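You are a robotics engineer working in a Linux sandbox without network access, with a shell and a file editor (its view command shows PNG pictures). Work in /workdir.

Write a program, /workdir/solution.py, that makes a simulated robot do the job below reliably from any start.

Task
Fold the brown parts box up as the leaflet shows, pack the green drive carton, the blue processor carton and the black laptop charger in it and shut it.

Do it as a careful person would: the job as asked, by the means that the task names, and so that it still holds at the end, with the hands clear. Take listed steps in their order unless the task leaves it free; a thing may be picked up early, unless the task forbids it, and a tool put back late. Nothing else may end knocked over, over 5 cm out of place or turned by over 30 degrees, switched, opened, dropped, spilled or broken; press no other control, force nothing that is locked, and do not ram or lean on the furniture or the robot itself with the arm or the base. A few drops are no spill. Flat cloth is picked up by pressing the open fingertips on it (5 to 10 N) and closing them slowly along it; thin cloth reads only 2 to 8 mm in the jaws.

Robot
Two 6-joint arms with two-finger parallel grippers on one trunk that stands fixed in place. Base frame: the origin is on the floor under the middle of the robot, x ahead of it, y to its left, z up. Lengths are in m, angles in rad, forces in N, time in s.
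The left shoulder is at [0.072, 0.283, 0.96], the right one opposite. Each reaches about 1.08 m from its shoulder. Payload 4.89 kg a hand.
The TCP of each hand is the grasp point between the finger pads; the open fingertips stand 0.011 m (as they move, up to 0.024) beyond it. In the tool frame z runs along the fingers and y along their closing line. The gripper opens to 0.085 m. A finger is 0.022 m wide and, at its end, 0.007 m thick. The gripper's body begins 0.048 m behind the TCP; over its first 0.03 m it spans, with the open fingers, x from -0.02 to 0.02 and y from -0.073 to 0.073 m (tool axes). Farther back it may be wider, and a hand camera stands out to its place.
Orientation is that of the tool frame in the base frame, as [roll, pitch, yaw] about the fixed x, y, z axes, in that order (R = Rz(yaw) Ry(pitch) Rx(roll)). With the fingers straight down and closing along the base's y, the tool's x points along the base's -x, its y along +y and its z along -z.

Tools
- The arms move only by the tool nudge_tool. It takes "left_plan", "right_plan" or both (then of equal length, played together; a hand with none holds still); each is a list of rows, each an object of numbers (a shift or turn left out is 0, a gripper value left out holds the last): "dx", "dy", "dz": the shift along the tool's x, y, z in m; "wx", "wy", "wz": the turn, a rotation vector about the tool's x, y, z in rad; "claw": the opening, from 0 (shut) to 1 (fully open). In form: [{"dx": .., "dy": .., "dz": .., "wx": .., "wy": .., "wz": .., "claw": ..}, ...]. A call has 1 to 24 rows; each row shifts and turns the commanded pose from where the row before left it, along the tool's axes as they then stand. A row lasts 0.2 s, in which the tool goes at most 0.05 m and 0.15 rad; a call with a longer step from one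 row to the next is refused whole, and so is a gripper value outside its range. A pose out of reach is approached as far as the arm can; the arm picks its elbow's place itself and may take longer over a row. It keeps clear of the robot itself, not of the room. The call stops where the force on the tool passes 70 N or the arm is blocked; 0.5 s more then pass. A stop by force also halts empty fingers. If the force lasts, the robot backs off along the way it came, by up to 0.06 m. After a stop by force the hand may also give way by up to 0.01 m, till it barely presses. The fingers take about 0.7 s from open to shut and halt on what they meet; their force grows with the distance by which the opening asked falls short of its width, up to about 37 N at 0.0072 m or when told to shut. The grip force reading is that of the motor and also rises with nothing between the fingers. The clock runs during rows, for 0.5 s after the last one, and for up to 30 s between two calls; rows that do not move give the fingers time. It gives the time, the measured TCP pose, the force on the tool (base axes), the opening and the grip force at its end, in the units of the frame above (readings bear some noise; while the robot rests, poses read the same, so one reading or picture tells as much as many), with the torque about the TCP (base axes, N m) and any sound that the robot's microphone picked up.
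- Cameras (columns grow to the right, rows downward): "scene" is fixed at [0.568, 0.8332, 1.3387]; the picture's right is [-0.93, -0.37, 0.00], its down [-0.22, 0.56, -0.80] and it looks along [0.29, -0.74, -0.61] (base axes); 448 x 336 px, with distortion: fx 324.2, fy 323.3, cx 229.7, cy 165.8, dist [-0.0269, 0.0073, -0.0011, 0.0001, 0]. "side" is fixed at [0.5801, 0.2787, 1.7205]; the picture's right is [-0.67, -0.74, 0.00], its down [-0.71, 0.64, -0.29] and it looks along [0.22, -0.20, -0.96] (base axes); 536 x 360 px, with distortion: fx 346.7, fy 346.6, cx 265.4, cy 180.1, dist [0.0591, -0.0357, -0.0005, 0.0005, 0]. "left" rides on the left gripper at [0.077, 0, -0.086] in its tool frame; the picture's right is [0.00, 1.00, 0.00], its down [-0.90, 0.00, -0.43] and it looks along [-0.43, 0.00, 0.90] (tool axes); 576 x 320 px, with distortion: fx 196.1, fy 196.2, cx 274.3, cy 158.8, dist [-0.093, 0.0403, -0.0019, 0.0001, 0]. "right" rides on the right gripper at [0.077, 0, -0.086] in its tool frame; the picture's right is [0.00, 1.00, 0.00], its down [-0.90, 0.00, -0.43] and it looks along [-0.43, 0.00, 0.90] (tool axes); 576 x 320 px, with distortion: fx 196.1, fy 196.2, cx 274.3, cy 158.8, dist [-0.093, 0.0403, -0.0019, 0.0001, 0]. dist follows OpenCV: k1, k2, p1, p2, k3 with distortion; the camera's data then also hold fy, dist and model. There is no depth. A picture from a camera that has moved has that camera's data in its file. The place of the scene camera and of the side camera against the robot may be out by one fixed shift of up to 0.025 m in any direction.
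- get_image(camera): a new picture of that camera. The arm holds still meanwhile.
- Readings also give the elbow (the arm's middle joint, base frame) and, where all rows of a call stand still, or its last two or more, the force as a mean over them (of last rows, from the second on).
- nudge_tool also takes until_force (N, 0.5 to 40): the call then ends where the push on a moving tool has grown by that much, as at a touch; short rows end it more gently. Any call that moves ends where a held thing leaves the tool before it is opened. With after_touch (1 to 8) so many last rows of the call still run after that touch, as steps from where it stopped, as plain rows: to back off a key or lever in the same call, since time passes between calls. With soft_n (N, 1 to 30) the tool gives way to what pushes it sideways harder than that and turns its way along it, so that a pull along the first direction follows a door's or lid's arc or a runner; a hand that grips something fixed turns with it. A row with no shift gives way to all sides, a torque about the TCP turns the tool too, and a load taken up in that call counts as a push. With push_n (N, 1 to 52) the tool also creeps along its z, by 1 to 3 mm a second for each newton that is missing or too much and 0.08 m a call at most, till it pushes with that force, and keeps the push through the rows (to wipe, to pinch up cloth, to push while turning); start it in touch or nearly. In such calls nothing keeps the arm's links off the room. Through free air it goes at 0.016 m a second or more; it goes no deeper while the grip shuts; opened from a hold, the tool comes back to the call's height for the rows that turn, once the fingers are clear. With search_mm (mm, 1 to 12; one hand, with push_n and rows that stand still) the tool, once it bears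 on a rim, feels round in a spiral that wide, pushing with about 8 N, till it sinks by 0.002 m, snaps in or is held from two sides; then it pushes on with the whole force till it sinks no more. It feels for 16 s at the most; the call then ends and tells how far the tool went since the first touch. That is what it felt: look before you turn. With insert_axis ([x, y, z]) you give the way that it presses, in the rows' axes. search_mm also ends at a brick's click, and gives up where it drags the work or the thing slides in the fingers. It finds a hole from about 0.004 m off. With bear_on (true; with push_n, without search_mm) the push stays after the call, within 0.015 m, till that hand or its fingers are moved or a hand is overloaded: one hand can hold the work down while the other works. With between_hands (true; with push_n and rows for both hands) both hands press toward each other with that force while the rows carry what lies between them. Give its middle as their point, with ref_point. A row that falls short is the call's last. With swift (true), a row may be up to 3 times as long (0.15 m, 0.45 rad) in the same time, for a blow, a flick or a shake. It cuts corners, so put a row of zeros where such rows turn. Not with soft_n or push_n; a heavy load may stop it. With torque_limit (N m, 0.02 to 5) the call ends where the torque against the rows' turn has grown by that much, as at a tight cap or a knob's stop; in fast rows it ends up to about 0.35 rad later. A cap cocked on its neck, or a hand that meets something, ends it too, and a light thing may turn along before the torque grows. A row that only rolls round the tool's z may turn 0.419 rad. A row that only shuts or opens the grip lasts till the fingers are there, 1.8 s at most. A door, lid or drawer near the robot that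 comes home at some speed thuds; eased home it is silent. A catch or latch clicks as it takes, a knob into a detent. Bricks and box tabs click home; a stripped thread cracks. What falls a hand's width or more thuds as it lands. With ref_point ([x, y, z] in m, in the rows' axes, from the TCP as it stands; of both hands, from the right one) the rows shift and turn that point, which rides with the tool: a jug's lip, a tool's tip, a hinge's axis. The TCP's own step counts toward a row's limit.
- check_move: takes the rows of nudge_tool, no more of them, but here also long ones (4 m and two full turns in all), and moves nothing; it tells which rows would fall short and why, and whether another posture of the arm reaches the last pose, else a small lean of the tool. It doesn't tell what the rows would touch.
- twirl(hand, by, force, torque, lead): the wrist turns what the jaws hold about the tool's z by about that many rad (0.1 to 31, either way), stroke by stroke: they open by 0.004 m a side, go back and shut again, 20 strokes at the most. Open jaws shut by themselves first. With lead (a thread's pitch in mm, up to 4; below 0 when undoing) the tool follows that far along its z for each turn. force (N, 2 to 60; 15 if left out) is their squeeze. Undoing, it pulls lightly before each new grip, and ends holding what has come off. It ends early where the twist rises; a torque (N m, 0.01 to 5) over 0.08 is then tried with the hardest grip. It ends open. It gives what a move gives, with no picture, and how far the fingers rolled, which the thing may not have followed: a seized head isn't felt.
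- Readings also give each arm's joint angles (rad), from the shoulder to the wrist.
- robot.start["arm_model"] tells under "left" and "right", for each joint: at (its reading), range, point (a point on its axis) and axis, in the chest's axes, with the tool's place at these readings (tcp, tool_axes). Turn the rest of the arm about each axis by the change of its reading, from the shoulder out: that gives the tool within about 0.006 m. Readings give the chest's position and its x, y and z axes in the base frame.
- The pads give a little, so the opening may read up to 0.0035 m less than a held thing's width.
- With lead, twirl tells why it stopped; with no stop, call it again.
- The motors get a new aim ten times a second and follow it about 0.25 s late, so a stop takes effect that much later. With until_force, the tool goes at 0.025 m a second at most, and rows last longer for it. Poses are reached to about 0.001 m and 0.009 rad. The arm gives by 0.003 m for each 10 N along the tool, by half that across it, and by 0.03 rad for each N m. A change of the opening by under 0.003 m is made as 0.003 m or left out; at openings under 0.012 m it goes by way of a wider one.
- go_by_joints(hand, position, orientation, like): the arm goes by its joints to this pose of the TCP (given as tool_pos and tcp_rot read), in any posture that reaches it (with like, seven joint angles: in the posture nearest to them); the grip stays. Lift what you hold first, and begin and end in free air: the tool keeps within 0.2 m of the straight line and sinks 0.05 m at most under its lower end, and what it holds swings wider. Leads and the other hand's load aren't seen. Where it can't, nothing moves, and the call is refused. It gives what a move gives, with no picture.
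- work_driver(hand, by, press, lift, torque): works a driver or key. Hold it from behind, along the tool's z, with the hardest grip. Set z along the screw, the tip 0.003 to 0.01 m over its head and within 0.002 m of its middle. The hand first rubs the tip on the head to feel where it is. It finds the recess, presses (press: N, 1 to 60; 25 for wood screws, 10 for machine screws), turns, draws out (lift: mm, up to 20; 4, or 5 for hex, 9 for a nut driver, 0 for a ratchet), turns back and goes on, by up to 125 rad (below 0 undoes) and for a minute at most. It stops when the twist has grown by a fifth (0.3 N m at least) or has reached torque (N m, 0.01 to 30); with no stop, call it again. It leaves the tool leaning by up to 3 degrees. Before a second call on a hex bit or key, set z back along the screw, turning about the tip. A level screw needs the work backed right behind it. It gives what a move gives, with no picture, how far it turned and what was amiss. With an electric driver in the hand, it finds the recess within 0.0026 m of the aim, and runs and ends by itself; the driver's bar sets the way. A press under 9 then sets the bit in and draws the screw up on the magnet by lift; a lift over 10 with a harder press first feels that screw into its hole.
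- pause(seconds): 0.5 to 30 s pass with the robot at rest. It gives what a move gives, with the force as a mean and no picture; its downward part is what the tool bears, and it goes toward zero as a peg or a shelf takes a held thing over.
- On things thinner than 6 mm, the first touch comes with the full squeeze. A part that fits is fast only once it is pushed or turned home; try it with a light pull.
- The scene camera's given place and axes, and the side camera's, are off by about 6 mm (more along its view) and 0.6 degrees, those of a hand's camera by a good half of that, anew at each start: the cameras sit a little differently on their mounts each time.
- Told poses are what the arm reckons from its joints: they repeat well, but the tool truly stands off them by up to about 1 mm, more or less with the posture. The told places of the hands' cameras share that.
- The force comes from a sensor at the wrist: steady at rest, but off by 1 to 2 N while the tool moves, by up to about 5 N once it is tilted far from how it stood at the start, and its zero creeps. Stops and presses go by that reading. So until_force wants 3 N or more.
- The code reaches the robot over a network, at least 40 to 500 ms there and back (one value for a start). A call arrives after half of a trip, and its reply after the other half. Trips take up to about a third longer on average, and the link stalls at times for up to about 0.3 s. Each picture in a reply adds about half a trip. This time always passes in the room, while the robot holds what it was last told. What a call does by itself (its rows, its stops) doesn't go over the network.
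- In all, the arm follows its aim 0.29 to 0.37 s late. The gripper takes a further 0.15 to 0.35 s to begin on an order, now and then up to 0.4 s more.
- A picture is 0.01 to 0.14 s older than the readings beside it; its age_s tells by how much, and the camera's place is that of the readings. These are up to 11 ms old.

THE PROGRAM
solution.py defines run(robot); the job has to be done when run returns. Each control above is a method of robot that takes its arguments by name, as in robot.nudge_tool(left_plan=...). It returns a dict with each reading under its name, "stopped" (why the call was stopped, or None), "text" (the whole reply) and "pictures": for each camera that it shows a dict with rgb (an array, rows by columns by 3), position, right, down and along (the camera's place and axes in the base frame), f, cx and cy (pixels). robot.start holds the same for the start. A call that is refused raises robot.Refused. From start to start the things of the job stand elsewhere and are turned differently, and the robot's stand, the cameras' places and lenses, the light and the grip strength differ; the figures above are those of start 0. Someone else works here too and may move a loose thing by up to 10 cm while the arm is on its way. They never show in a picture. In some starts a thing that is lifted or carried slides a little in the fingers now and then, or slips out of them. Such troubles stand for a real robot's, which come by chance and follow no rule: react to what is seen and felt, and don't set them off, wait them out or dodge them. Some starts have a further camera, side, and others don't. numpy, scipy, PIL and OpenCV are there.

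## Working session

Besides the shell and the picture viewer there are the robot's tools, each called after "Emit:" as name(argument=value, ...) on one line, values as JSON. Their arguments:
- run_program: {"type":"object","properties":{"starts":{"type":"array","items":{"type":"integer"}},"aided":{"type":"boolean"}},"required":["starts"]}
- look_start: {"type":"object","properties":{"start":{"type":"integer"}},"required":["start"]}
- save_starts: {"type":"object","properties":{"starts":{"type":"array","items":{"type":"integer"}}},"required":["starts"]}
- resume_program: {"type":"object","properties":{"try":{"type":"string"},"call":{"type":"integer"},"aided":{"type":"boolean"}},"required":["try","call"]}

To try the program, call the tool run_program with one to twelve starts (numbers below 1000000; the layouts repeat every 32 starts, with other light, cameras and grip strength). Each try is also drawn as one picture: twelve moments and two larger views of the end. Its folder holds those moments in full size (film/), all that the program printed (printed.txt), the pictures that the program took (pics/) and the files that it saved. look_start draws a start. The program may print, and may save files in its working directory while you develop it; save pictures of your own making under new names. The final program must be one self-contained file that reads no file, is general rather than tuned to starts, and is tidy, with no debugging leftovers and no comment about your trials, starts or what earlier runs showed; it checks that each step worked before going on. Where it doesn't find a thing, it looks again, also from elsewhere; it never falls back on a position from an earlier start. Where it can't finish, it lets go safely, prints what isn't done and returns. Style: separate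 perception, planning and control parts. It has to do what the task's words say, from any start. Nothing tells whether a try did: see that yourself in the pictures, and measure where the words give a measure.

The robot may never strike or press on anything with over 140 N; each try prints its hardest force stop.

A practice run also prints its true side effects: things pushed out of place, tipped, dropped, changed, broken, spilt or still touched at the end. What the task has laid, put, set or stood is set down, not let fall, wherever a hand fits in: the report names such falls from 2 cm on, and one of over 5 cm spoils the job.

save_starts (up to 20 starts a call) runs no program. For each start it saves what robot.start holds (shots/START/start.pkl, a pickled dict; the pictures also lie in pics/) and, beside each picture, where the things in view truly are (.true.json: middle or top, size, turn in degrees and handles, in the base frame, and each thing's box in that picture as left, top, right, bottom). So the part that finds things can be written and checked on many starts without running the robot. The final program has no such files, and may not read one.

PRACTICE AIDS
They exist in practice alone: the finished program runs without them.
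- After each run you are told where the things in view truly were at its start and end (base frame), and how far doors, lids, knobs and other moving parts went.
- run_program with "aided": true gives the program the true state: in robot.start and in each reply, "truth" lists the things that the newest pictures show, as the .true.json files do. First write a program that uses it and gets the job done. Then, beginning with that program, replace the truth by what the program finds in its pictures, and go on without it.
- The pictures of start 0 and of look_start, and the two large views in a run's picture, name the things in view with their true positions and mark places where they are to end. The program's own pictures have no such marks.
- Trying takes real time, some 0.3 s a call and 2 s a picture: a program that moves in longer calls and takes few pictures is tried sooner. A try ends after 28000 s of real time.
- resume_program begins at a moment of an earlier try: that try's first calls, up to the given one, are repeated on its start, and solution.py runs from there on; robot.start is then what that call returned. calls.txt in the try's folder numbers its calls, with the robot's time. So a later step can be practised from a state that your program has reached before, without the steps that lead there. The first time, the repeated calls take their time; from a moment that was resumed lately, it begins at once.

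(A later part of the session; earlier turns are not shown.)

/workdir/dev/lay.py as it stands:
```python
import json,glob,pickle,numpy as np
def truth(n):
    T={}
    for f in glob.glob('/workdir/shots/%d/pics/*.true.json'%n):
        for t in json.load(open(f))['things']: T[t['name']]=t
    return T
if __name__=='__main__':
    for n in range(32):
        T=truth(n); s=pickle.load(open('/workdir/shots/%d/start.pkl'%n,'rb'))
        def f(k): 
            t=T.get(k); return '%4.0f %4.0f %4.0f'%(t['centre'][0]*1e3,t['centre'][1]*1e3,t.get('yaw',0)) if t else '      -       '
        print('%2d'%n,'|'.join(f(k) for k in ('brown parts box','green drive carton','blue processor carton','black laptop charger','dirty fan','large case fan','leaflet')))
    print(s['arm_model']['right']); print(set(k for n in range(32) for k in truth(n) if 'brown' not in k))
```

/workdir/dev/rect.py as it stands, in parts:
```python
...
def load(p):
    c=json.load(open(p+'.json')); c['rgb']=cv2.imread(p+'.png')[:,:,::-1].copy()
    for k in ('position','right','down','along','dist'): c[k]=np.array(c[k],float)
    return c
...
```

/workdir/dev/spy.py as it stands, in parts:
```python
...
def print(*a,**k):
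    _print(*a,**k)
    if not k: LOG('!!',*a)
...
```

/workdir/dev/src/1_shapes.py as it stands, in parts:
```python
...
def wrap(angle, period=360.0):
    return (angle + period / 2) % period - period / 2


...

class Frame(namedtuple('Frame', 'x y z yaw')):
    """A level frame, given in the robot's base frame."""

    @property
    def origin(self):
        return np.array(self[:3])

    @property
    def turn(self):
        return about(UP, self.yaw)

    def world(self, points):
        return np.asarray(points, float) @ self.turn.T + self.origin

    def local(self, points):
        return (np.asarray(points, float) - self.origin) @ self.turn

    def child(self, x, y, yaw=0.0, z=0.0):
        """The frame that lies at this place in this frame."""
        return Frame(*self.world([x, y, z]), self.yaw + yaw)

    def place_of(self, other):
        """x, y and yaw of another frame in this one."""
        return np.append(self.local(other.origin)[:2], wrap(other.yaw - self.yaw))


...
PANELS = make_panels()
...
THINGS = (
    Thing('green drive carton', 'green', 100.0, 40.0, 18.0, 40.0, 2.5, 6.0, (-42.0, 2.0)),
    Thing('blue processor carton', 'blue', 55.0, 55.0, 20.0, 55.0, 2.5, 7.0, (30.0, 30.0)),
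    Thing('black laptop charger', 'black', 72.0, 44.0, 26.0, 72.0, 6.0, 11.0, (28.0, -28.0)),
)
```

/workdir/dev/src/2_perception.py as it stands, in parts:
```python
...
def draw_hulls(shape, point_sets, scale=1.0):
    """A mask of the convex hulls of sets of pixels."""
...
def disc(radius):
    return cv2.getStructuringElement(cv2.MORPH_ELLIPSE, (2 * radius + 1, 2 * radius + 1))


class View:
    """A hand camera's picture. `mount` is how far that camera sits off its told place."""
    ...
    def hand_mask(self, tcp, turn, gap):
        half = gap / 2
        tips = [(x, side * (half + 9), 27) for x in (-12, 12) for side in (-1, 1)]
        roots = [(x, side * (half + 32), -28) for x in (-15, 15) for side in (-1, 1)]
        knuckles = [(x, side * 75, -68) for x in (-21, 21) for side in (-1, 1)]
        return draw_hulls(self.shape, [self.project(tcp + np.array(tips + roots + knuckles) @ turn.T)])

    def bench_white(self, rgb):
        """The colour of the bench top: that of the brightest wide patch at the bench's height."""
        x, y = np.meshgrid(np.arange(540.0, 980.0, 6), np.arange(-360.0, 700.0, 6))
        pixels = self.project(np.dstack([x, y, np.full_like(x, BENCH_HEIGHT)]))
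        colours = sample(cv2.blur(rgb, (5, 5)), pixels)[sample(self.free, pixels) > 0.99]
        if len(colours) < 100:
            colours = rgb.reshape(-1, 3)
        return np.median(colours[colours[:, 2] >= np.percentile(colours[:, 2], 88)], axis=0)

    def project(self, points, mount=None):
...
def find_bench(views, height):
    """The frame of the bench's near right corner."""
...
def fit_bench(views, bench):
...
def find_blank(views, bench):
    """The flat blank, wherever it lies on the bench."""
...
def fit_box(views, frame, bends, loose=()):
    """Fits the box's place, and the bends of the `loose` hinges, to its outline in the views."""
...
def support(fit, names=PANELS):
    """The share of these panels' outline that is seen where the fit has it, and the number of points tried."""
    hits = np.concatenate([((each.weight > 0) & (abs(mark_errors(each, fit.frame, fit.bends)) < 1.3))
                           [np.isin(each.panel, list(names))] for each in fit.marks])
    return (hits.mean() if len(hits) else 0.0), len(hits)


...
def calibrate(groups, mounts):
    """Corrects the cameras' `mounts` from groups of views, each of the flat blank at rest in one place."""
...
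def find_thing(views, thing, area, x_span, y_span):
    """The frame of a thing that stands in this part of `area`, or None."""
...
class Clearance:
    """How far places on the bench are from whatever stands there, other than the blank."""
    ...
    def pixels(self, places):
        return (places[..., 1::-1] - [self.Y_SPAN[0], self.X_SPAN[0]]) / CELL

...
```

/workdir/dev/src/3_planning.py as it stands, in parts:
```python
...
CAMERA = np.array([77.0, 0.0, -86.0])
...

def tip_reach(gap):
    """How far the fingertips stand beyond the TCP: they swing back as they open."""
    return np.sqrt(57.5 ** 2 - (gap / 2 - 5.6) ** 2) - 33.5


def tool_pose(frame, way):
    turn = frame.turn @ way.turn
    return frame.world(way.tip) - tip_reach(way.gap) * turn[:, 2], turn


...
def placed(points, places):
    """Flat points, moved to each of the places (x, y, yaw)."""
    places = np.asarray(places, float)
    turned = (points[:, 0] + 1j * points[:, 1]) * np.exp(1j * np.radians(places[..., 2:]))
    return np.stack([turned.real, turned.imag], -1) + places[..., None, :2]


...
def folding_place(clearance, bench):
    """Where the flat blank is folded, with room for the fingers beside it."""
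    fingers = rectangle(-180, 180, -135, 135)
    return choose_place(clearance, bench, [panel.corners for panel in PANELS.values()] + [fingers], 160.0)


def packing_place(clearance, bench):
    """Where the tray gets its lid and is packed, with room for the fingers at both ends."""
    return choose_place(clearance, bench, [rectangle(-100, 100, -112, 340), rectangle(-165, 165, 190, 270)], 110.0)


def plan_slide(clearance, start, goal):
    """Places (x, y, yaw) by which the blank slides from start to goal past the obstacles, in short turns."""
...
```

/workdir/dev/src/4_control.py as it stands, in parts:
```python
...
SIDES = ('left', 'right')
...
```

Emit:
run_program(starts=[9,5,13], aided=true)

```text
start 9: the program ran to its end; ended at 7 s after 6 calls; force stops 0; side effects: none; picture: runs/027_start9/film.png
truly, at the start (base frame, m): brown parts box middle [0.754, 0.135, 0.741], turned 5.0 degrees; green drive carton middle [0.766, -0.129, 0.749], turned -117.0 degrees; brown parts box inside top [0.754, 0.137, 0.743], turned 5.0 degrees; blue processor carton middle [0.646, -0.146, 0.75], turned -104.0 degrees; black laptop charger middle [0.919, -0.127, 0.753], turned 103.0 degrees; brown parts box lid middle [0.739, 0.334, 0.741], turned to 0.0 degrees (shut 90.0, open 0.0); brown parts box lid flap middle [0.731, 0.426, 0.741], turned to 0.0 degrees (shut 90.0, open 0.0); brown parts box left lid wing middle [0.632, 0.329, 0.741], turned to 0.0 degrees (shut 90.0, open 0.0); large fan rotor middle [0.91, -0.38, 0.961], turned to 0.0 degrees (shut 0.0, open 360.0); large case fan middle [0.91, -0.38, 0.96], turned -90.0 degrees; brown parts box back wall middle [0.746, 0.237, 0.741], turned to -0.0 degrees (shut 90.0, open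 0.0); brown parts box right lid wing middle [0.844, 0.346, 0.741], turned to 0.0 degrees (shut 90.0, open 0.0); brown parts box left back ear middle [0.63, 0.228, 0.741], turned to 0.0 degrees (shut 90.0, open 0.0); dirty fan middle [0.66, 0.56, 0.752], turned -90.0 degrees; brown parts box right back ear middle [0.863, 0.246, 0.741], turned to 0.0 degrees (shut 90.0, open 0.0); small fan rotor middle [0.91, -0.52, 0.961], turned to 0.0 degrees (shut 0.0, open 360.0)
truly, at the end (base frame, m): brown parts box middle [0.754, 0.135, 0.741], turned 5.0 degrees; green drive carton middle [0.766, -0.129, 0.749], turned -117.0 degrees; brown parts box inside top [0.754, 0.137, 0.743], turned 5.0 degrees; blue processor carton middle [0.646, -0.146, 0.75], turned -104.0 degrees; black laptop charger middle [0.919, -0.127, 0.753], turned 103.0 degrees; brown parts box lid middle [0.739, 0.334, 0.741], turned to 0.0 degrees (shut 90.0, open 0.0); brown parts box lid flap middle [0.731, 0.426, 0.741], turned to 0.0 degrees (shut 90.0, open 0.0); brown parts box right lid wing middle [0.844, 0.346, 0.741], turned to 0.0 degrees (shut 90.0, open 0.0); brown parts box back wall middle [0.746, 0.237, 0.741], turned to -0.0 degrees (shut 90.0, open 0.0); brown parts box inner wall middle [0.767, -0.024, 0.741], turned to -0.0 degrees (shut 90.0, open 0.0); brown parts box left lid wing middle [0.632, 0.329, 0.741], turned to 0.0 degrees (shut 90.0, open 0.0); brown parts box wall top middle [0.765, 0.005, 0.741], turned to -0.0 degrees (shut 90.0, open 0.0); brown parts box right back ear middle [0.863, 0.246, 0.741], turned to 0.0 degrees (shut 90.0, open 0.0); brown parts box left front ear middle [0.646, 0.024, 0.741], turned to -0.0 degrees (shut 90.0, open 0.0); brown parts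 box front wall middle [0.762, 0.033, 0.741], turned to -0.0 degrees (shut 90.0, open 0.0); brown parts box left back ear middle [0.63, 0.228, 0.741], turned to 0.0 degrees (shut 90.0, open 0.0)
truly, parts that move: brown parts box lid turns from 90 (shut) to 0 (open) degrees: 0 at the start, 0 to 0 on the way, 0 at the end; brown parts box lid flap turns from 90 (shut) to 0 (open) degrees: 0 at the start, 0 to 0 on the way, 0 at the end; brown parts box left lid wing turns from 90 (shut) to 0 (open) degrees: 0 at the start, 0 to 0 on the way, 0 at the end; large fan rotor turns from 0 (shut) to 360 (open) degrees: 0 at the start, 0 to 0 on the way, 0 at the end; brown parts box back wall turns from 90 (shut) to 0 (open) degrees: -0 at the start, -0 to -0 on the way, -0 at the end; brown parts box right lid wing turns from 90 (shut) to 0 (open) degrees: 0 at the start, 0 to 0 on the way, 0 at the end; brown parts box left back ear turns from 90 (shut) to 0 (open) degrees: 0 at the start, 0 to 0 on the way, 0 at the end; brown parts box right back ear turns from 90 (shut) to 0 (open) degrees: 0 at the start, 0 to 0 on the way, 0 at the end
STOPPED at 0 find the flat box : the flat box isn't in view

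start 5: the program ran to its end; ended at 8 s after 6 calls; force stops 0; side effects: none; picture: runs/027_start5/film.png
truly, at the start (base frame, m): brown parts box middle [0.77, 0.124, 0.741], turned -157.0 degrees; green drive carton middle [0.811, -0.252, 0.749], turned 66.0 degrees; brown parts box inside top [0.77, 0.122, 0.743], turned -157.0 degrees; blue processor carton middle [0.674, -0.224, 0.75], turned 155.0 degrees; black laptop charger middle [0.956, -0.229, 0.753], turned 14.0 degrees; brown parts box right front ear middle [0.622, 0.172, 0.741], turned to -0.0 degrees (shut 90.0, open 0.0); brown parts box right side middle [0.662, 0.078, 0.741], turned to 0.0 degrees (shut 90.0, open 0.0); brown parts box front wall middle [0.73, 0.218, 0.741], turned to -0.0 degrees (shut 90.0, open 0.0); brown parts box wall top middle [0.718, 0.244, 0.741], turned to -0.0 degrees (shut 90.0, open 0.0); brown parts box inner wall middle [0.707, 0.271, 0.741], turned to -0.0 degrees (shut 90.0, open 0.0); brown parts box right back ear middle [0.702, -0.016, 0.741], turned to 0.0 degrees (shut 90.0, open 0.0); large fan rotor middle [0.91, -0.48, 0.961], turned to 0.0 degrees (shut 0.0, open 360.0); large case fan middle [0.91, -0.48, 0.96], turned -90.0 degrees; brown parts box back wall middle [0.81, 0.03, 0.741], turned to -0.0 degrees (shut 90.0, open 0.0); brown parts box right lid wing middle [0.751, -0.104, 0.741], turned to 0.0 degrees (shut 90.0, open 0.0); brown parts box left front ear middle [0.837, 0.264, 0.741], turned to -0.0 degrees (shut 90.0, open 0.0)
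truly, at the end (base frame, m): brown parts box middle [0.77, 0.124, 0.741], turned -157.0 degrees; green drive carton middle [0.811, -0.252, 0.749], turned 66.0 degrees; brown parts box inside top [0.77, 0.122, 0.743], turned -157.0 degrees; blue processor carton middle [0.674, -0.224, 0.75], turned 155.0 degrees; black laptop charger middle [0.956, -0.229, 0.753], turned 14.0 degrees; brown parts box wall top middle [0.718, 0.244, 0.741], turned to -0.0 degrees (shut 90.0, open 0.0); brown parts box front wall middle [0.73, 0.218, 0.741], turned to -0.0 degrees (shut 90.0, open 0.0); brown parts box inner wall middle [0.707, 0.271, 0.741], turned to -0.0 degrees (shut 90.0, open 0.0); brown parts box left front ear middle [0.837, 0.264, 0.741], turned to -0.0 degrees (shut 90.0, open 0.0); brown parts box right lid wing middle [0.751, -0.104, 0.741], turned to 0.0 degrees (shut 90.0, open 0.0); brown parts box right front ear middle [0.622, 0.172, 0.741], turned to -0.0 degrees (shut 90.0, open 0.0); brown parts box left side middle [0.877, 0.17, 0.741], turned to 0.0 degrees (shut 90.0, open 0.0); brown parts box lid flap middle [0.884, -0.145, 0.741], turned to 0.0 degrees (shut 90.0, open 0.0); brown parts box right side middle [0.662, 0.078, 0.741], turned to 0.0 degrees (shut 90.0, open 0.0); brown parts box right back ear middle [0.702, -0.016, 0.741], turned to 0.0 degrees (shut 90.0, open 0.0); brown parts box lid middle [0.848, -0.06, 0.741], turned to 0.0 degrees (shut 90.0, open 0.0)
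truly, parts that move: brown parts box right front ear turns from 90 (shut) to 0 (open) degrees: -0 at the start, -0 to -0 on the way, -0 at the end; brown parts box right side turns from 90 (shut) to 0 (open) degrees: 0 at the start, 0 to 0 on the way, 0 at the end; brown parts box front wall turns from 90 (shut) to 0 (open) degrees: -0 at the start, -0 to -0 on the way, -0 at the end; brown parts box wall top turns from 90 (shut) to 0 (open) degrees: -0 at the start, -0 to -0 on the way, -0 at the end; brown parts box inner wall turns from 90 (shut) to 0 (open) degrees: -0 at the start, -0 to -0 on the way, -0 at the end; brown parts box right back ear turns from 90 (shut) to 0 (open) degrees: 0 at the start, 0 to 0 on the way, 0 at the end; large fan rotor turns from 0 (shut) to 360 (open) degrees: 0 at the start, 0 to 0 on the way, 0 at the end; brown parts box back wall turns from 90 (shut) to 0 (open) degrees: -0 at the start, -0 to -0 on the way, -0 at the end
STOPPED at 0 find the flat box : the flat box isn't in view

start 13: the program ran to its end; ended at 6 s after 6 calls; force stops 0; side effects: none; picture: runs/027_start13/film.png
truly, at the start (base frame, m): brown parts box middle [0.77, 0.171, 0.741], turned -38.0 degrees; green drive carton middle [0.912, -0.074, 0.749], turned -28.0 degrees; brown parts box inside top [0.771, 0.173, 0.743], turned -38.0 degrees; blue processor carton middle [0.672, -0.025, 0.75], turned -38.0 degrees; black laptop charger middle [0.706, -0.123, 0.753], turned 149.0 degrees; brown parts box left back ear middle [0.739, 0.323, 0.741], turned to 0.0 degrees (shut 90.0, open 0.0); brown parts box left lid wing middle [0.809, 0.397, 0.741], turned to 0.0 degrees (shut 90.0, open 0.0); large fan rotor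 middle [0.96, -0.33, 0.961], turned to 0.0 degrees (shut 0.0, open 360.0); large case fan middle [0.96, -0.33, 0.96], turned -90.0 degrees; brown parts box left side middle [0.677, 0.243, 0.741], turned to 0.0 degrees (shut 90.0, open 0.0); brown parts box inner wall middle [0.673, 0.045, 0.741], turned to -0.0 degrees (shut 90.0, open 0.0); brown parts box wall top middle [0.69, 0.067, 0.741], turned to -0.0 degrees (shut 90.0, open 0.0); brown parts box right front ear middle [0.801, 0.019, 0.741], turned to -0.0 degrees (shut 90.0, open 0.0); brown parts box back wall middle [0.832, 0.253, 0.741], turned to -0.0 degrees (shut 90.0, open 0.0); dirty fan middle [0.71, 0.61, 0.752], turned -90.0 degrees; brown parts box lid middle [0.892, 0.33, 0.741], turned to 0.0 degrees (shut 90.0, open 0.0)
truly, at the end (base frame, m): brown parts box middle [0.77, 0.171, 0.741], turned -38.0 degrees; green drive carton middle [0.912, -0.074, 0.749], turned -28.0 degrees; brown parts box inside top [0.771, 0.173, 0.743], turned -38.0 degrees; blue processor carton middle [0.672, -0.025, 0.75], turned -38.0 degrees; black laptop charger middle [0.706, -0.123, 0.753], turned 149.0 degrees; brown parts box left lid wing middle [0.809, 0.397, 0.741], turned to 0.0 degrees (shut 90.0, open 0.0); brown parts box left back ear middle [0.739, 0.323, 0.741], turned to 0.0 degrees (shut 90.0, open 0.0); brown parts box right front ear middle [0.801, 0.019, 0.741], turned to -0.0 degrees (shut 90.0, open 0.0); brown parts box lid middle [0.892, 0.33, 0.741], turned to 0.0 degrees (shut 90.0, open 0.0); brown parts box inner wall middle [0.673, 0.045, 0.741], turned to -0.0 degrees (shut 90.0, open 0.0); brown parts box back wall middle [0.832, 0.253, 0.741], turned to -0.0 degrees (shut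 90.0, open 0.0); brown parts box wall top middle [0.69, 0.067, 0.741], turned to -0.0 degrees (shut 90.0, open 0.0); brown parts box lid flap middle [0.948, 0.403, 0.741], turned to 0.0 degrees (shut 90.0, open 0.0); brown parts box front wall middle [0.708, 0.09, 0.741], turned to -0.0 degrees (shut 90.0, open 0.0); brown parts box left side middle [0.677, 0.243, 0.741], turned to 0.0 degrees (shut 90.0, open 0.0); brown parts box right side middle [0.863, 0.1, 0.741], turned to 0.0 degrees (shut 90.0, open 0.0)
truly, parts that move: brown parts box left back ear turns from 90 (shut) to 0 (open) degrees: 0 at the start, 0 to 0 on the way, 0 at the end; brown parts box left lid wing turns from 90 (shut) to 0 (open) degrees: 0 at the start, 0 to 0 on the way, 0 at the end; large fan rotor turns from 0 (shut) to 360 (open) degrees: 0 at the start, 0 to 0 on the way, 0 at the end; brown parts box left side turns from 90 (shut) to 0 (open) degrees: 0 at the start, 0 to 0 on the way, 0 at the end; brown parts box inner wall turns from 90 (shut) to 0 (open) degrees: -0 at the start, -0 to -0 on the way, -0 at the end; brown parts box wall top turns from 90 (shut) to 0 (open) degrees: -0 at the start, -0 to -0 on the way, -0 at the end; brown parts box right front ear turns from 90 (shut) to 0 (open) degrees: -0 at the start, -0 to -0 on the way, -0 at the end; brown parts box back wall turns from 90 (shut) to 0 (open) degrees: -0 at the start, -0 to -0 on the way, -0 at the end
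STOPPED at 0 find the flat box : the flat box isn't in view
```

```bash
cd /workdir && cat runs/027_start9/log.txt runs/027_start5/log.txt runs/027_start13/log.txt | cut -c1-150; python3 - <<'E'
import cv2,glob,numpy as np
rows=[]
for s in (9,5,13):
    fs=[f for f in sorted(glob.glob('runs/027_start%d/pics/*.png'%s)) if '/000_' not in f]
    rows.append(np.hstack([cv2.resize(cv2.imread(f),None,fx=.8,fy=.8,interpolation=cv2.INTER_AREA) for f in fs]))
cv2.imwrite('tmp/a.png',np.vstack(rows))
E
```

```text
== 0 find the flat box (t=0) bench [] box []
#1 look_from:51 L[639.9 330.2 289.6]g85.2 R[640.1 -149.9 289.7]g85.2 Ls=0 Lfe=-0 Lbe=0 wt=-0 iw=-0 bw=-0 lid=0 flap=0 Lw=0 Rw=0 box[754 135 1 5 0] gre
#2 look_from:52  left pic
#3 look_from:52  right pic
   fit moved [0.0 2.8 -1.3] true [-0.5 0.1 0.3] sup 0.76/596  0.1s
#4 look_from:51 L[750.3 338.9 240.4]g85.2 R[710.7 -121.3 240.5]g85.2 Rbe=0 fw=-0 
#5 look_from:52  left pic
#6 look_from:52  right pic
!! STOPPED at 0 find the flat box : the flat box isn't in view
== 0 find the flat box (t=0) bench [] box []
#1 look_from:51 L[639.9 330.0 289.2]g85.1 R[640.4 -149.5 290.1]g85.1 Lfe=-0 Rfe=-0 Rbe=0 fw=-0 wt=-0 iw=-0 Rw=0 box[770 124 1 -157 0] green[811 -252 9
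#2 look_from:52  left pic
#3 look_from:52  right pic
   fit moved [-1.5 4.0 -1.1] true [-1.1 1.2 0.0] sup 0.98/505  0.1s
#4 look_from:51 L[749.0 245.5 240.8]g85.1 R[709.5 -214.8 239.5]g85.1 Ls=0 Rs=0 lid=0 flap=0 
#5 look_from:52  left pic
#6 look_from:52  right pic
!! STOPPED at 0 find the flat box : the flat box isn't in view
== 0 find the flat box (t=0) bench [] box []
#1 look_from:51 L[640.0 330.2 290.3]g85.3 R[640.4 -149.8 289.8]g85.3 Ls=0 Lfe=-0 Rfe=-0 Lbe=0 fw=-0 wt=-0 iw=-0 bw=-0 Lw=0 box[770 171 1 -38 0] green[
#2 look_from:52  left pic
#3 look_from:52  right pic
   fit moved [2.8 7.2 1.1] true [2.4 4.1 0.0] sup 0.72/379  0.1s
#4 look_from:51 L[793.4 389.8 239.6]g85.3 R[751.5 -69.7 239.1]g85.3 Rs=0 lid=0 flap=0 
#5 look_from:52  left pic
#6 look_from:52  right pic
!! STOPPED at 0 find the flat box : the flat box isn't in view
```

View /workdir/tmp/a.png

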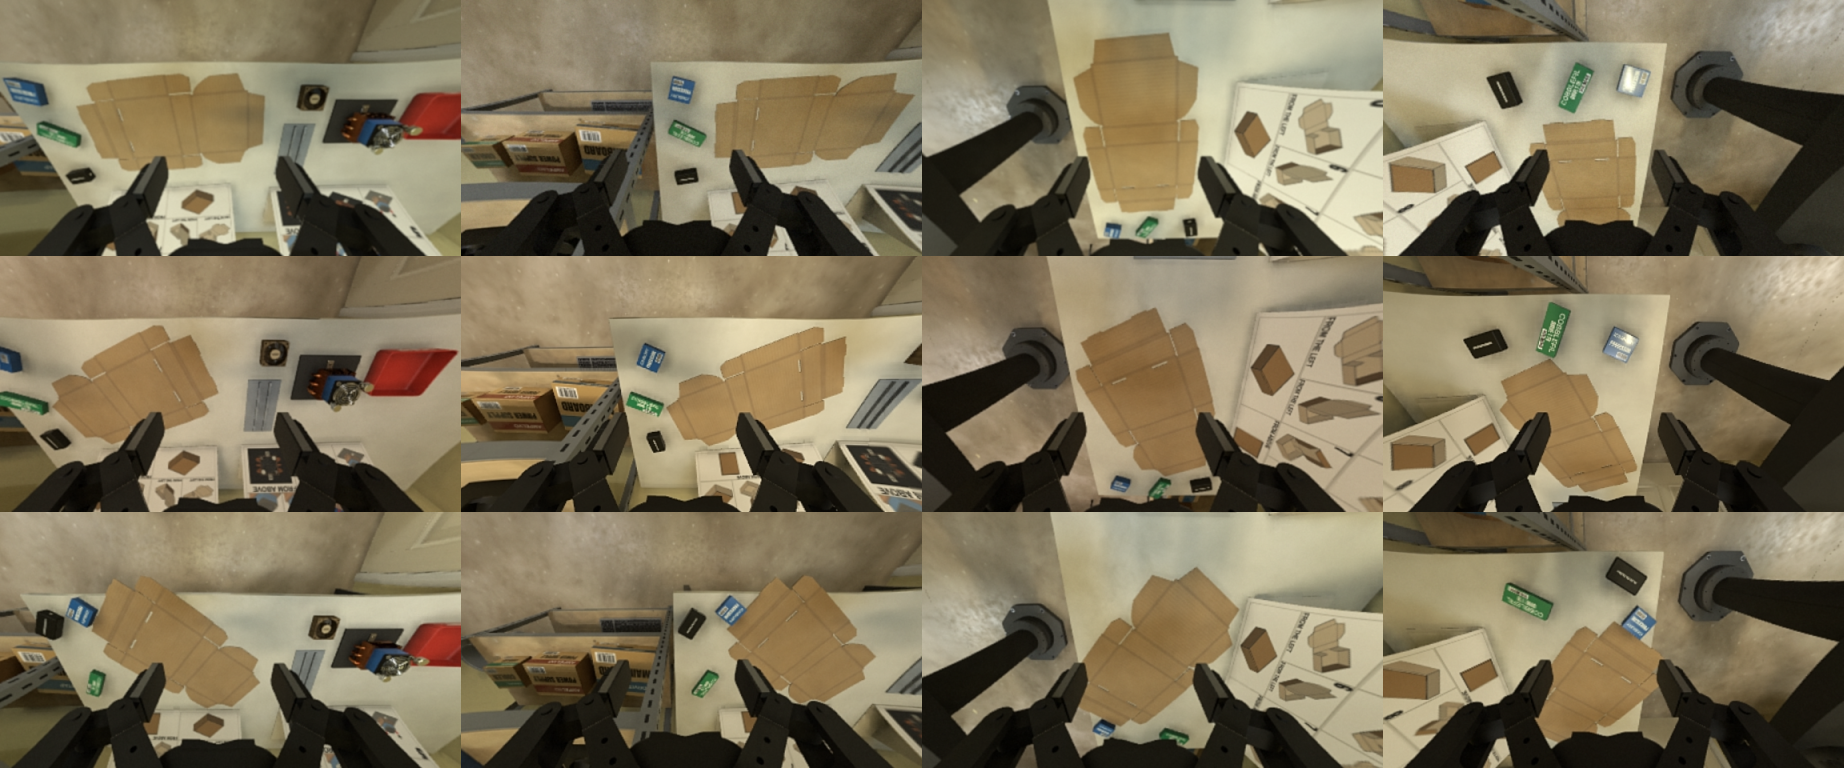

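```bash
cd /workdir && cat > dev/off.py <<'E'
import sys,json,glob,time; sys.path.insert(0,'/workdir/dev')
from lay import truth
exec(''.join(open(f).read() for f in sorted(glob.glob('/workdir/dev/src/*.py'))))
np.set_printoptions(precision=1,suppress=True,linewidth=200)
def load_views(d,mounts=None):
    d=d if '/' in d else 'runs/'+d
    L=json.load(open(d+'/looks.json')); out={}
    for n,l in L.items():
        p='%s/pics/%03d_%s'%(d,int(n),l['side']); c=json.load(open(p+'.json')); c['rgb']=cv2.imread(p+'.png')[:,:,::-1].copy()
        v=View(c,mounts[l['side']] if mounts else np.array(l['mount']),np.array(l['tcp']),np.array(l['turn']),l['gap']); v.side=l['side']; v.n=int(n); out[int(n)]=v
    return out
def classes(v):
    im=np.zeros(v.shape+(3,),np.uint8)+60
    for k,c in dict(bench=(255,255,255),card=(40,120,200),green=(0,255,0),blue=(255,0,0),black=(0,0,0)).items(): im[v.colours[k]]=c
    im[v.free<.5]=(90,0,90); return im
def raw(v): return v.picture['rgb'][:,:,::-1].copy()
def sheet(ims,cols,sc=1,name='tmp/a.png'):
    ims=[cv2.resize(i,None,fx=sc,fy=sc,interpolation=cv2.INTER_AREA if sc<1 else cv2.INTER_CUBIC) for i in ims]
    while len(ims)%cols: ims.append(ims[0]*0)
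    cv2.imwrite(name,np.vstack([np.hstack(ims[i:i+cols]) for i in range(0,len(ims),cols)]))
E
python3 - <<'E'
exec(open('dev/off.py').read())
ims=[]
for s in (9,5,13):
    V=load_views('027_start%d'%s); ims+=[classes(v) for v in V.values()]
sheet(ims,4,.8)
E
```

```text
Traceback (most recent call last):
  File "<stdin>", line 4, in <module>
  File "<string>", line 9, in load_views
FileNotFoundError: [Errno 2] No such file or directory: 'runs/027_start9/pics/005_left.json'
```

View /workdir/tmp/a.png

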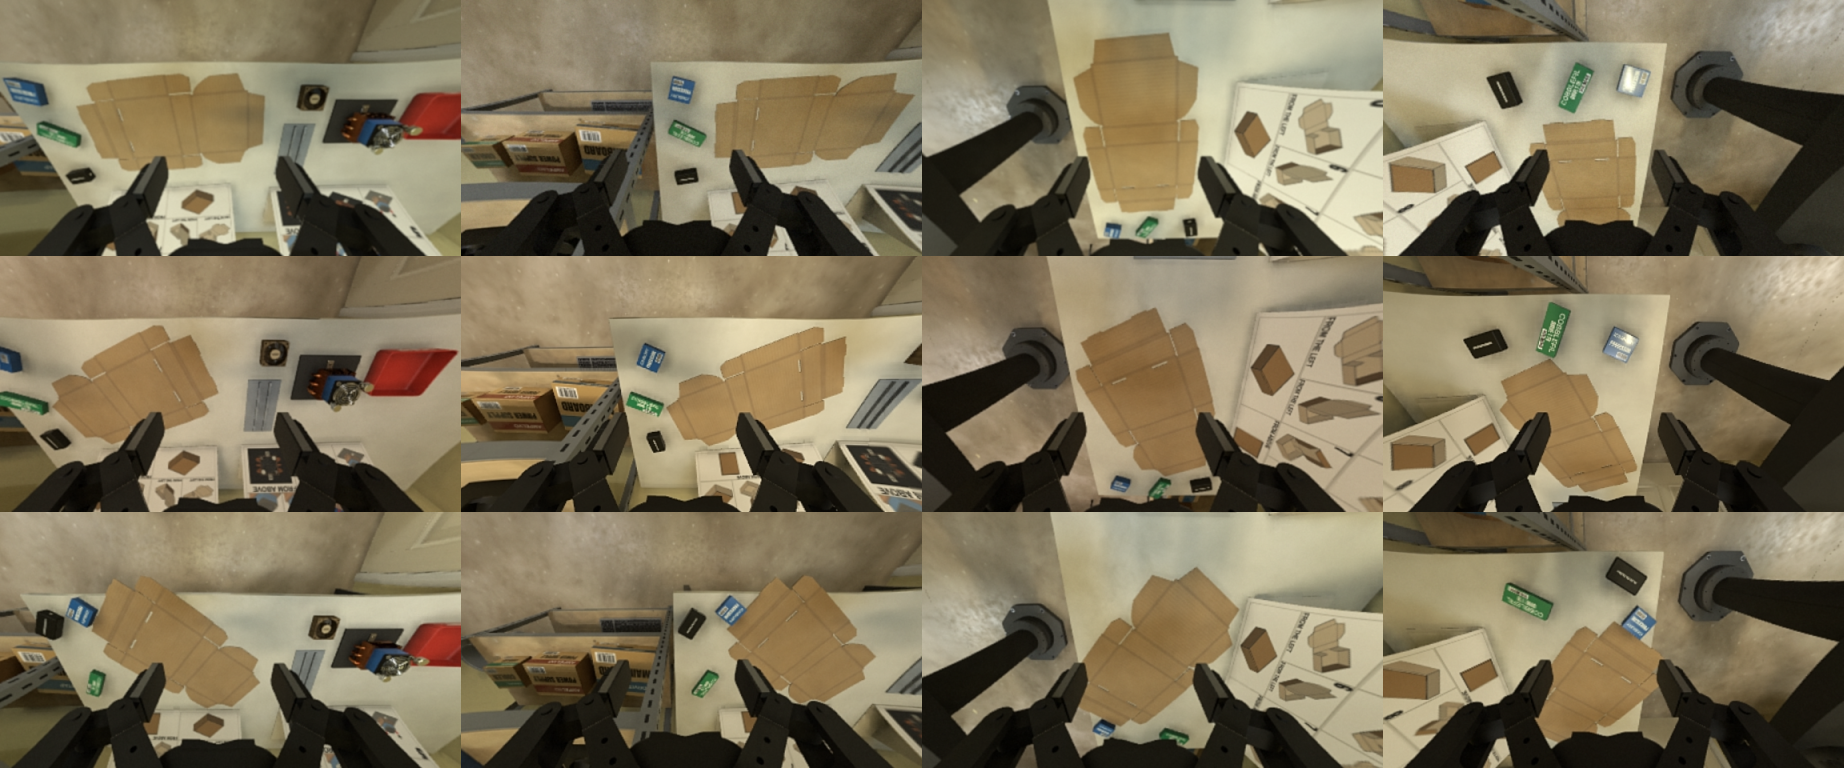

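```bash
cd /workdir && ls runs/027_start9/pics | tr '\n' ' '; cat runs/027_start9/calls.txt | cut -c1-100; cat runs/027_start9/pics/006_left.json | head -c 900
```

```text
000_left.json 000_left.png 000_right.json 000_right.png 000_scene.json 000_scene.png 000_side.json 000_side.png 002_left.json 002_left.png 003_right.json 003_right.png 006_left.json 006_left.png 007_right.json 007_right.png 1 2.2 s nudge_tool
2 2.2 s get_image
3 2.3 s get_image
4 6.3 s nudge_tool
5 6.4 s get_image
6 6.5 s get_image
{"position": [0.75, 0.4153, 1.0777], "right": [1.0, 0.0012, -0.0014], "down": [0.0016, -0.9038, 0.428], "along": [-0.0008, -0.428, -0.9038], "f": 196.1, "cx": 274.3, "cy": 158.8, "fy": 196.2, "dist": [-0.093, 0.0403, -0.0019, 0.0001, 0], "model": "radial", "age_s": 0.078}
```

```bash
cd /workdir && python3 - <<'E'
s=open('dev/off.py').read()
s=s.replace("""    for n,l in L.items():
        p='%s/pics/%03d_%s'%(d,int(n),l['side']);""","""    fs=[f[:-4] for f in sorted(glob.glob(d+'/pics/*.png')) if '/000_' not in f][-len(L):]
    for (n,l),p in zip(L.items(),fs):
        assert p.endswith(l['side']);""")
open('dev/off.py','w').write(s)
E
python3 - <<'E'
exec(open('dev/off.py').read())
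ims=[]
for s in (9,5,13):
    V=load_views('027_start%d'%s); ims+=[classes(v) for v in V.values()]
sheet(ims,4,.8)
E
```

```text
(no output)
```

View /workdir/tmp/a.png

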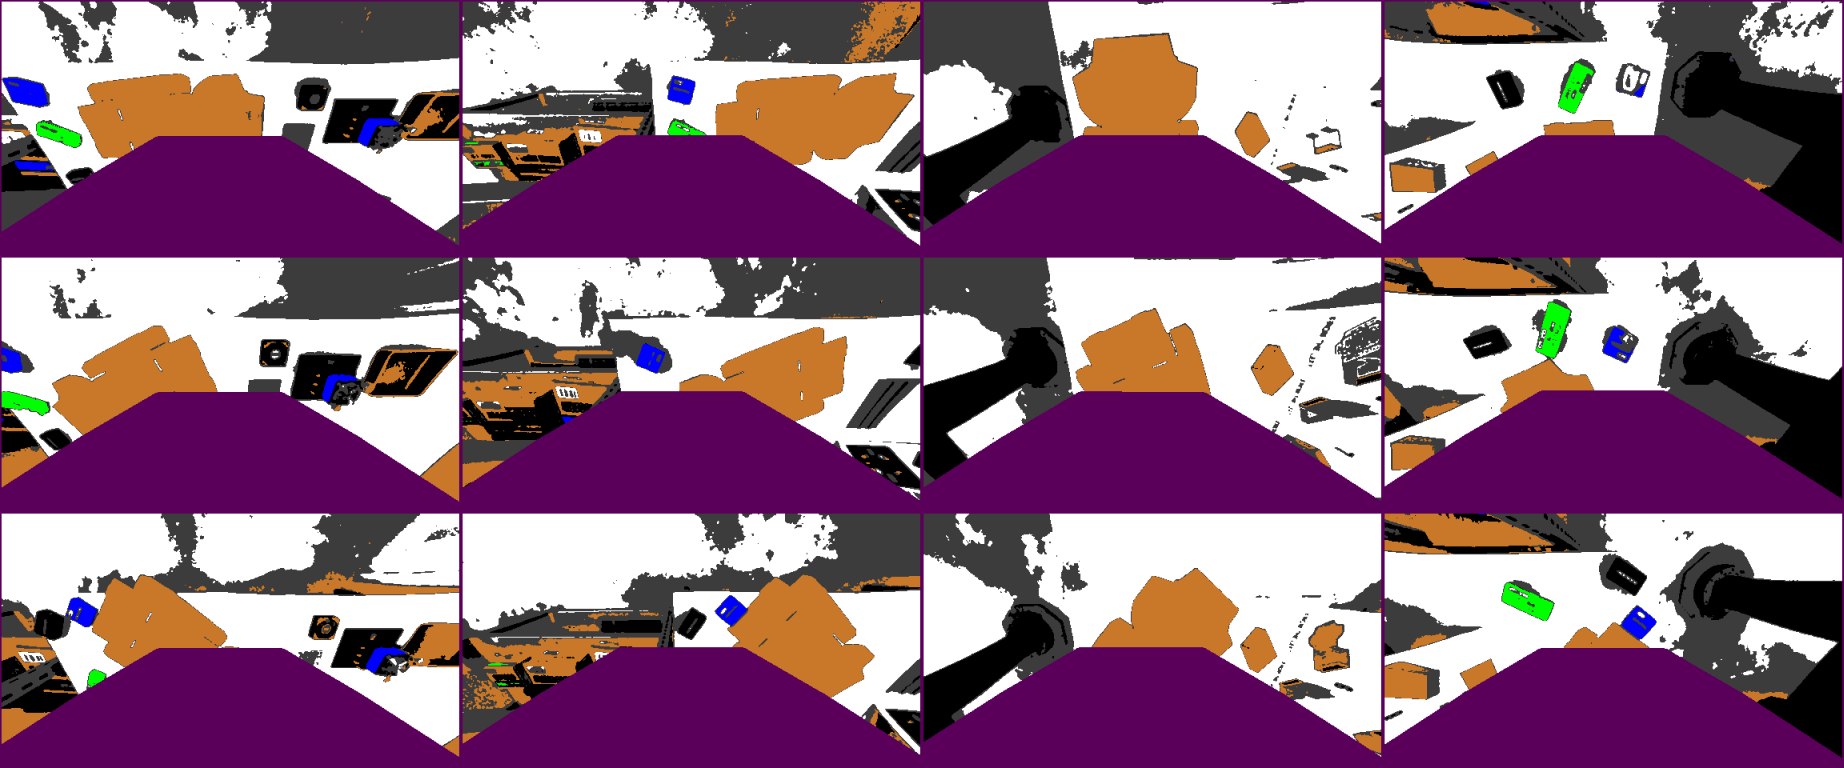

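```bash
cd /workdir && python3 - <<'E'
p='dev/src/2_perception.py'; s=open(p).read()
a=s.index("        half = gap / 2\n        tips"); b=s.index("    def bench_white")
s=s[:a]+'''        half, end = gap / 2, tip_reach(gap)
        parts = [itertools.product((-36, 36), (-30, 30), (-90, -66))]
        for side in (-1, 1):
            pad = itertools.product((-11, 11), side * (half + np.array([0, 7])), (end, end - 38))
            joint = [*itertools.product((-14, 14), side * (half + np.array([2, 24])), (end - 36, end - 48))]
            parts += [pad, joint + [*itertools.product((-20, 20), side * np.array([6, 72]), (-72,))]]
        return draw_hulls(self.shape, [self.project(tcp + np.array(list(part)) @ turn.T) for part in parts])

'''+s[b:]
open(p,'w').write(s)
p='dev/src/3_planning.py'; s=open(p).read()
a=s.index("def tip_reach"); b=s.index("def tool_pose"); t=s[a:b]; s=s[:a]+s[b:]; open(p,'w').write(s)
p='dev/src/1_shapes.py'; s=open(p).read()
s=s.replace("class Frame(",t+"class Frame("); open(p,'w').write(s)
E
python3 - <<'E'
exec(open('dev/off.py').read())
ims=[]
fs=sorted(glob.glob('runs/025_start9/pics/*_right.png'))[-11:]
print(fs)
def show(f,g):
    c=json.load(open(f[:-4]+'.json')); c['rgb']=cv2.imread(f)[:,:,::-1].copy()
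    r,d,a=[np.array(c[k]) for k in ('right','down','along')]; turn=np.c_[-.9033*d-.429*a,r,-.429*d+.9033*a]; tcp=np.array(c['position'])*1e3-turn@CAMERA
    v=View(c,np.zeros(6),tcp,turn,g); im=np.uint8(255*(raw(v)/255.)**.6); m=v.hand_mask(tcp,turn,g)
    im[(m-cv2.erode(m,disc(1)))>0]=(0,0,255); return im
for i,g in ((1,62),(2,40),(3,47.5),(5,53.6),(7,85)): ims.append(show(fs[i],g))
ims.append(show('runs/003_start0/pics/009_left.png',0))
sheet(ims,3,1)
E
```

```text
['runs/025_start9/pics/211_right.png', 'runs/025_start9/pics/218_right.png', 'runs/025_start9/pics/224_right.png', 'runs/025_start9/pics/226_right.png', 'runs/025_start9/pics/233_right.png', 'runs/025_start9/pics/238_right.png', 'runs/025_start9/pics/240_right.png', 'runs/025_start9/pics/248_right.png', 'runs/025_start9/pics/253_right.png', 'runs/025_start9/pics/275_right.png']
```

View /workdir/tmp/a.png

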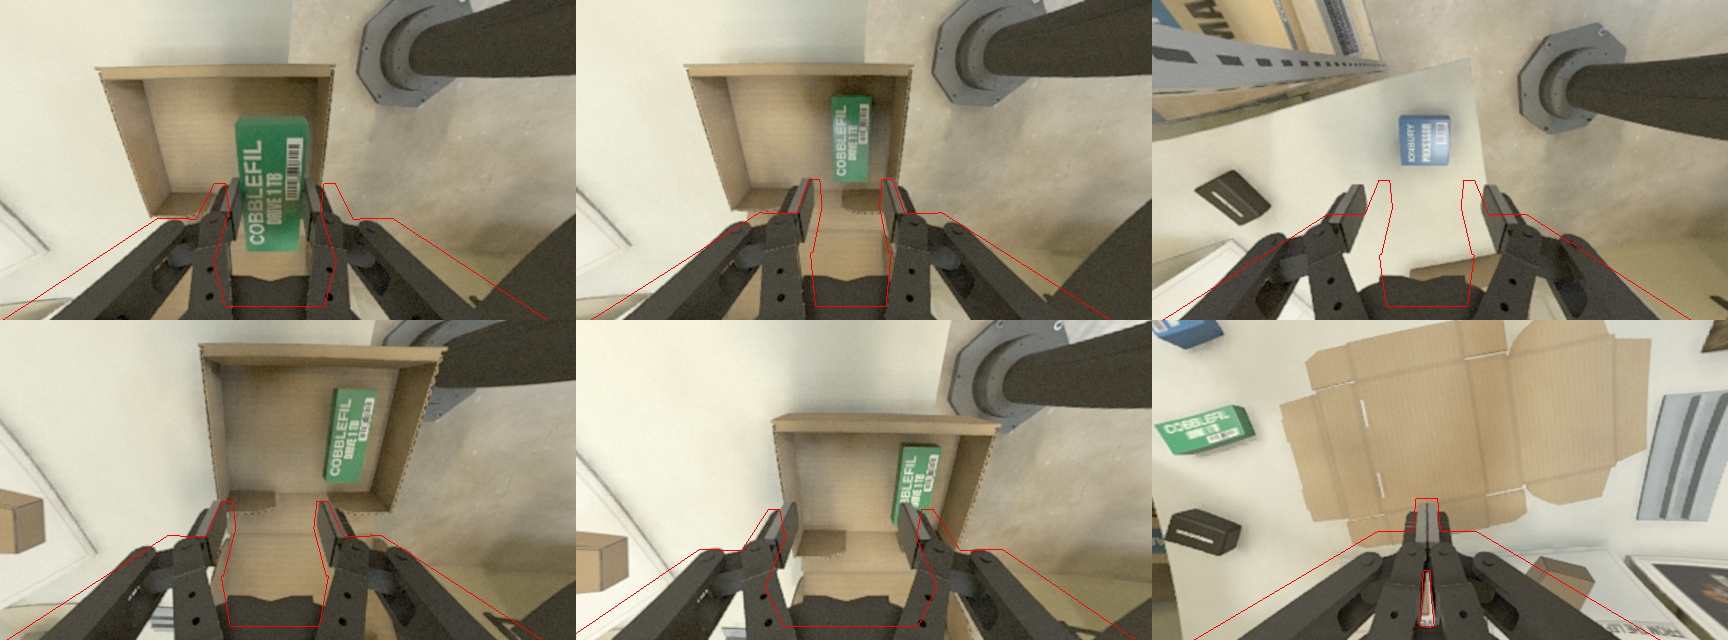

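```bash
cd /workdir && python3 - <<'E'
p='dev/src/2_perception.py'; s=open(p).read()
a=s.index("        parts = [itertools.product((-36"); b=s.index("        return draw_hulls(self.shape, [self.project(tcp")
s=s[:a]+'''        parts = [itertools.product((-38, 38), (-26, 26), (-90, -58))]
        for side in (-1, 1):
            tip = [*itertools.product((-11, 11), side * (half + np.array([0, 7])), (end,))]
            joint = [*itertools.product((-14, 14), side * (half + np.array([0, 24])), (end - 40,))]
            inner = [*itertools.product((-19, 19), side * (half + np.array([0, 12])), (end - 48,))]
            knuckle = [*itertools.product((-20, 20), side * np.array([5, 74]), (-66,))]
            parts += [tip + joint, joint + inner + knuckle]
'''+s[b:]
open(p,'w').write(s)
E
python3 - <<'E'
exec(open('dev/off.py').read())
ims=[]
fs=sorted(glob.glob('runs/025_start9/pics/*_right.png'))[-11:]
def show(f,g):
    c=json.load(open(f[:-4]+'.json')); c['rgb']=cv2.imread(f)[:,:,::-1].copy()
    r,d,a=[np.array(c[k]) for k in ('right','down','along')]; turn=np.c_[-.9033*d-.429*a,r,-.429*d+.9033*a]; tcp=np.array(c['position'])*1e3-turn@CAMERA
    v=View(c,np.zeros(6),tcp,turn,g); im=np.uint8(255*(raw(v)/255.)**.6); m=v.hand_mask(tcp,turn,g)
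    im[(m-cv2.erode(m,disc(1)))>0]=(0,0,255); return im[140:]
for i,g in ((1,40),(2,47.5),(3,77.5),(6,62.8)): ims.append(show(fs[i],g))
ims.append(show('runs/003_start0/pics/009_left.png',0)); ims.append(show('runs/003_start0/pics/007_left.png',85))
sheet(ims,3,1)
E
```

```text
(no output)
```

View /workdir/tmp/a.png

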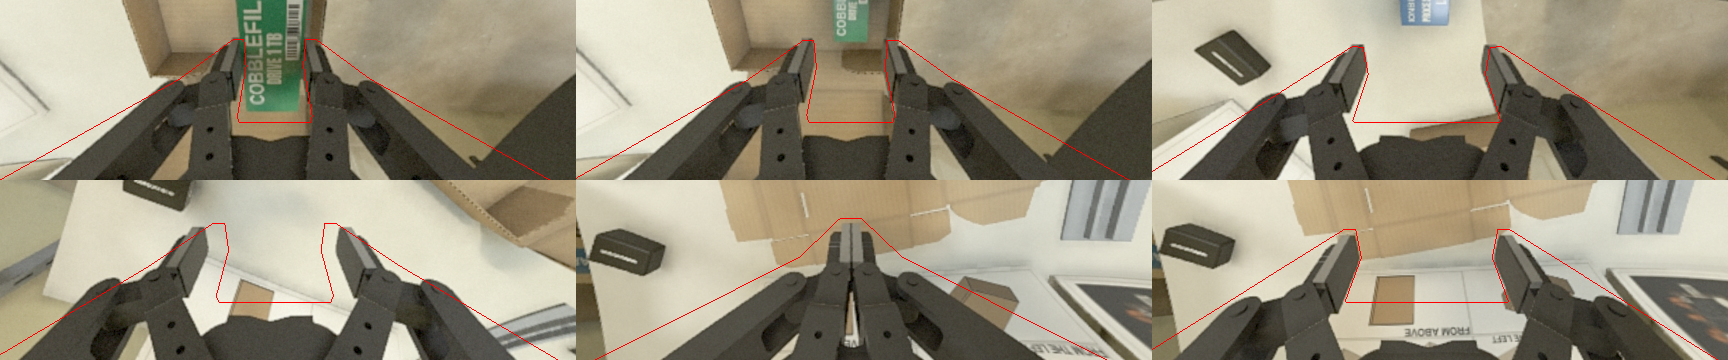

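```bash
cd /workdir && cat > dev/t_survey2.py <<'E'
exec(open('dev/off.py').read())
import pickle
ims=[]
for d in sys.argv[1:]:
    n=int(d.split('start')[1]); T=truth(n%32); t0=time.time()
    mounts={h:np.zeros(6) for h in SIDES}
    V=list(load_views(d,mounts).values())[:4]; wide,close=V[:2],V[2:]
    def err(f,k,per=360):
        t=T[k]; return '   none        ' if f is None else '%5.1f%5.1f%5.1f'%(f.x-t['centre'][0]*1e3,f.y-t['centre'][1]*1e3,wrap(f.yaw-t['yaw'],per))
    bench=find_bench(wide,740.); a=find_blank(wide,bench); b=find_blank(close,bench)
    fr=calibrate([(a.frame,wide),(b.frame,close)],mounts); bench=fit_bench(V,bench)
    th={t:find_thing(V,t,bench,(0,460),(0,420)) for t in THINGS}
    B='brown parts box'
    print(n,np.array(bench)[[0,1,3]],'raw',err(a.frame,B),err(b.frame,B),'cal',err(fr[0],B),err(fr[1],B),'sup %.2f'%support(fit_box(close,fr[1],{}))[0],*['|'+err(f,t.name,90 if t.colour=='blue' else 180) for t,f in th.items()],'%.1fs'%(time.time()-t0))
    print('    mounts',*[np.r_[m[:3],np.degrees(m[3:])*10] for m in mounts.values()])
    c=Clearance(V,bench,fr[1],{t:f for t,f in th.items() if f}); im=cv2.cvtColor(np.uint8(np.clip(c.distance*3+60,0,255)),cv2.COLOR_GRAY2BGR); im=cv2.resize(im,None,fx=2,fy=2)
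    t0=time.time(); goal=folding_place(c,bench); stops=plan_slide(c,bench.place_of(fr[1]),goal); print('    fold',goal,'pack',packing_place(c,bench),'stops',stops.round().tolist(),'%.1fs'%(time.time()-t0))
    for k,s in enumerate(stops):
        for p in PANELS.values(): cv2.polylines(im,[np.int32(2*c.pixels(placed(np.array(p.corners,float),s)))],True,(0,0,255) if k==0 else (0,160,0) if k==len(stops)-1 else (255,100,0))
    ims.append(im[80:])
sheet(ims,3)
E
python3 dev/t_survey2.py 027_start9 027_start5 027_start13
```

```text
9 [ 580.2 -219.3   -0.1] raw   0.5 -0.3 -0.3   2.1  0.8 -0.2 cal   0.2  1.0 -0.3   0.9  1.0 -0.5 sup 0.97 |  1.0 -0.3 -0.1 |  0.8  0.0  0.4 |  0.4 -0.6 -2.1 1.5s
    mounts [ 0.8 -4.5  0.8 -5.5 -0.7  0.7] [ 2.6  1.8 -6.8 -1.9  0.1 -2.5]
    fold [ 58. 380.   0.] pack [ 58. 330.   0.] stops [[174.0, 356.0, 5.0], [159.0, 356.0, 3.0], [119.0, 365.0, 2.0], [58.0, 380.0, 0.0]] 0.7s
5 [ 580.8 -318.6    0.1] raw  -1.5  0.5 -0.0  -0.3  0.1  0.0 cal  -1.3 -0.2 -0.0  -0.6 -0.4 -0.0 sup 0.98 |  0.0  0.8  0.6 |  0.1 -0.2  0.1 | -1.2  1.0  2.1 1.5s
    mounts [ 2.3 -0.7  1.6 -1.2 -3.7 -0.3] [-1.6 -3.3  2.3 -4.3  1.9 -1.5]
    fold [ 58. 412.   0.] pack [ 58. 366.   0.] stops [[189.0, 442.0, -157.0], [100.0, 438.0, -147.0], [55.0, 434.0, -125.0], [18.0, 424.0, -103.0], [-10.0, 412.0, -81.0], [3.0, 402.0, -54.0], [28.0, 401.0, -27.0], [58.0, 412.0, 0.0]] 0.6s
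13 [ 629.7 -170.6   -0.1] raw  -6.0 -3.2  0.3   0.3  0.3  1.8 cal   0.4  0.3  0.6   0.2  0.6  0.7 sup 0.98 |  1.6 -0.3 -0.1 |  0.4 -0.3 -0.6 |  0.6 -0.2 -1.6 1.4s
    mounts [ 2.5  1.4 -1.9 -4.2  1.2 -3. ] [-0.6  3.4 -5.2 -6.4 -0.8  1.4]
    fold [ 58. 390.   0.] pack [ 58. 318.   0.] stops [[140.0, 342.0, -37.0], [147.0, 352.0, -33.0], [128.0, 381.0, -17.0], [58.0, 390.0, 0.0]] 0.6s
```

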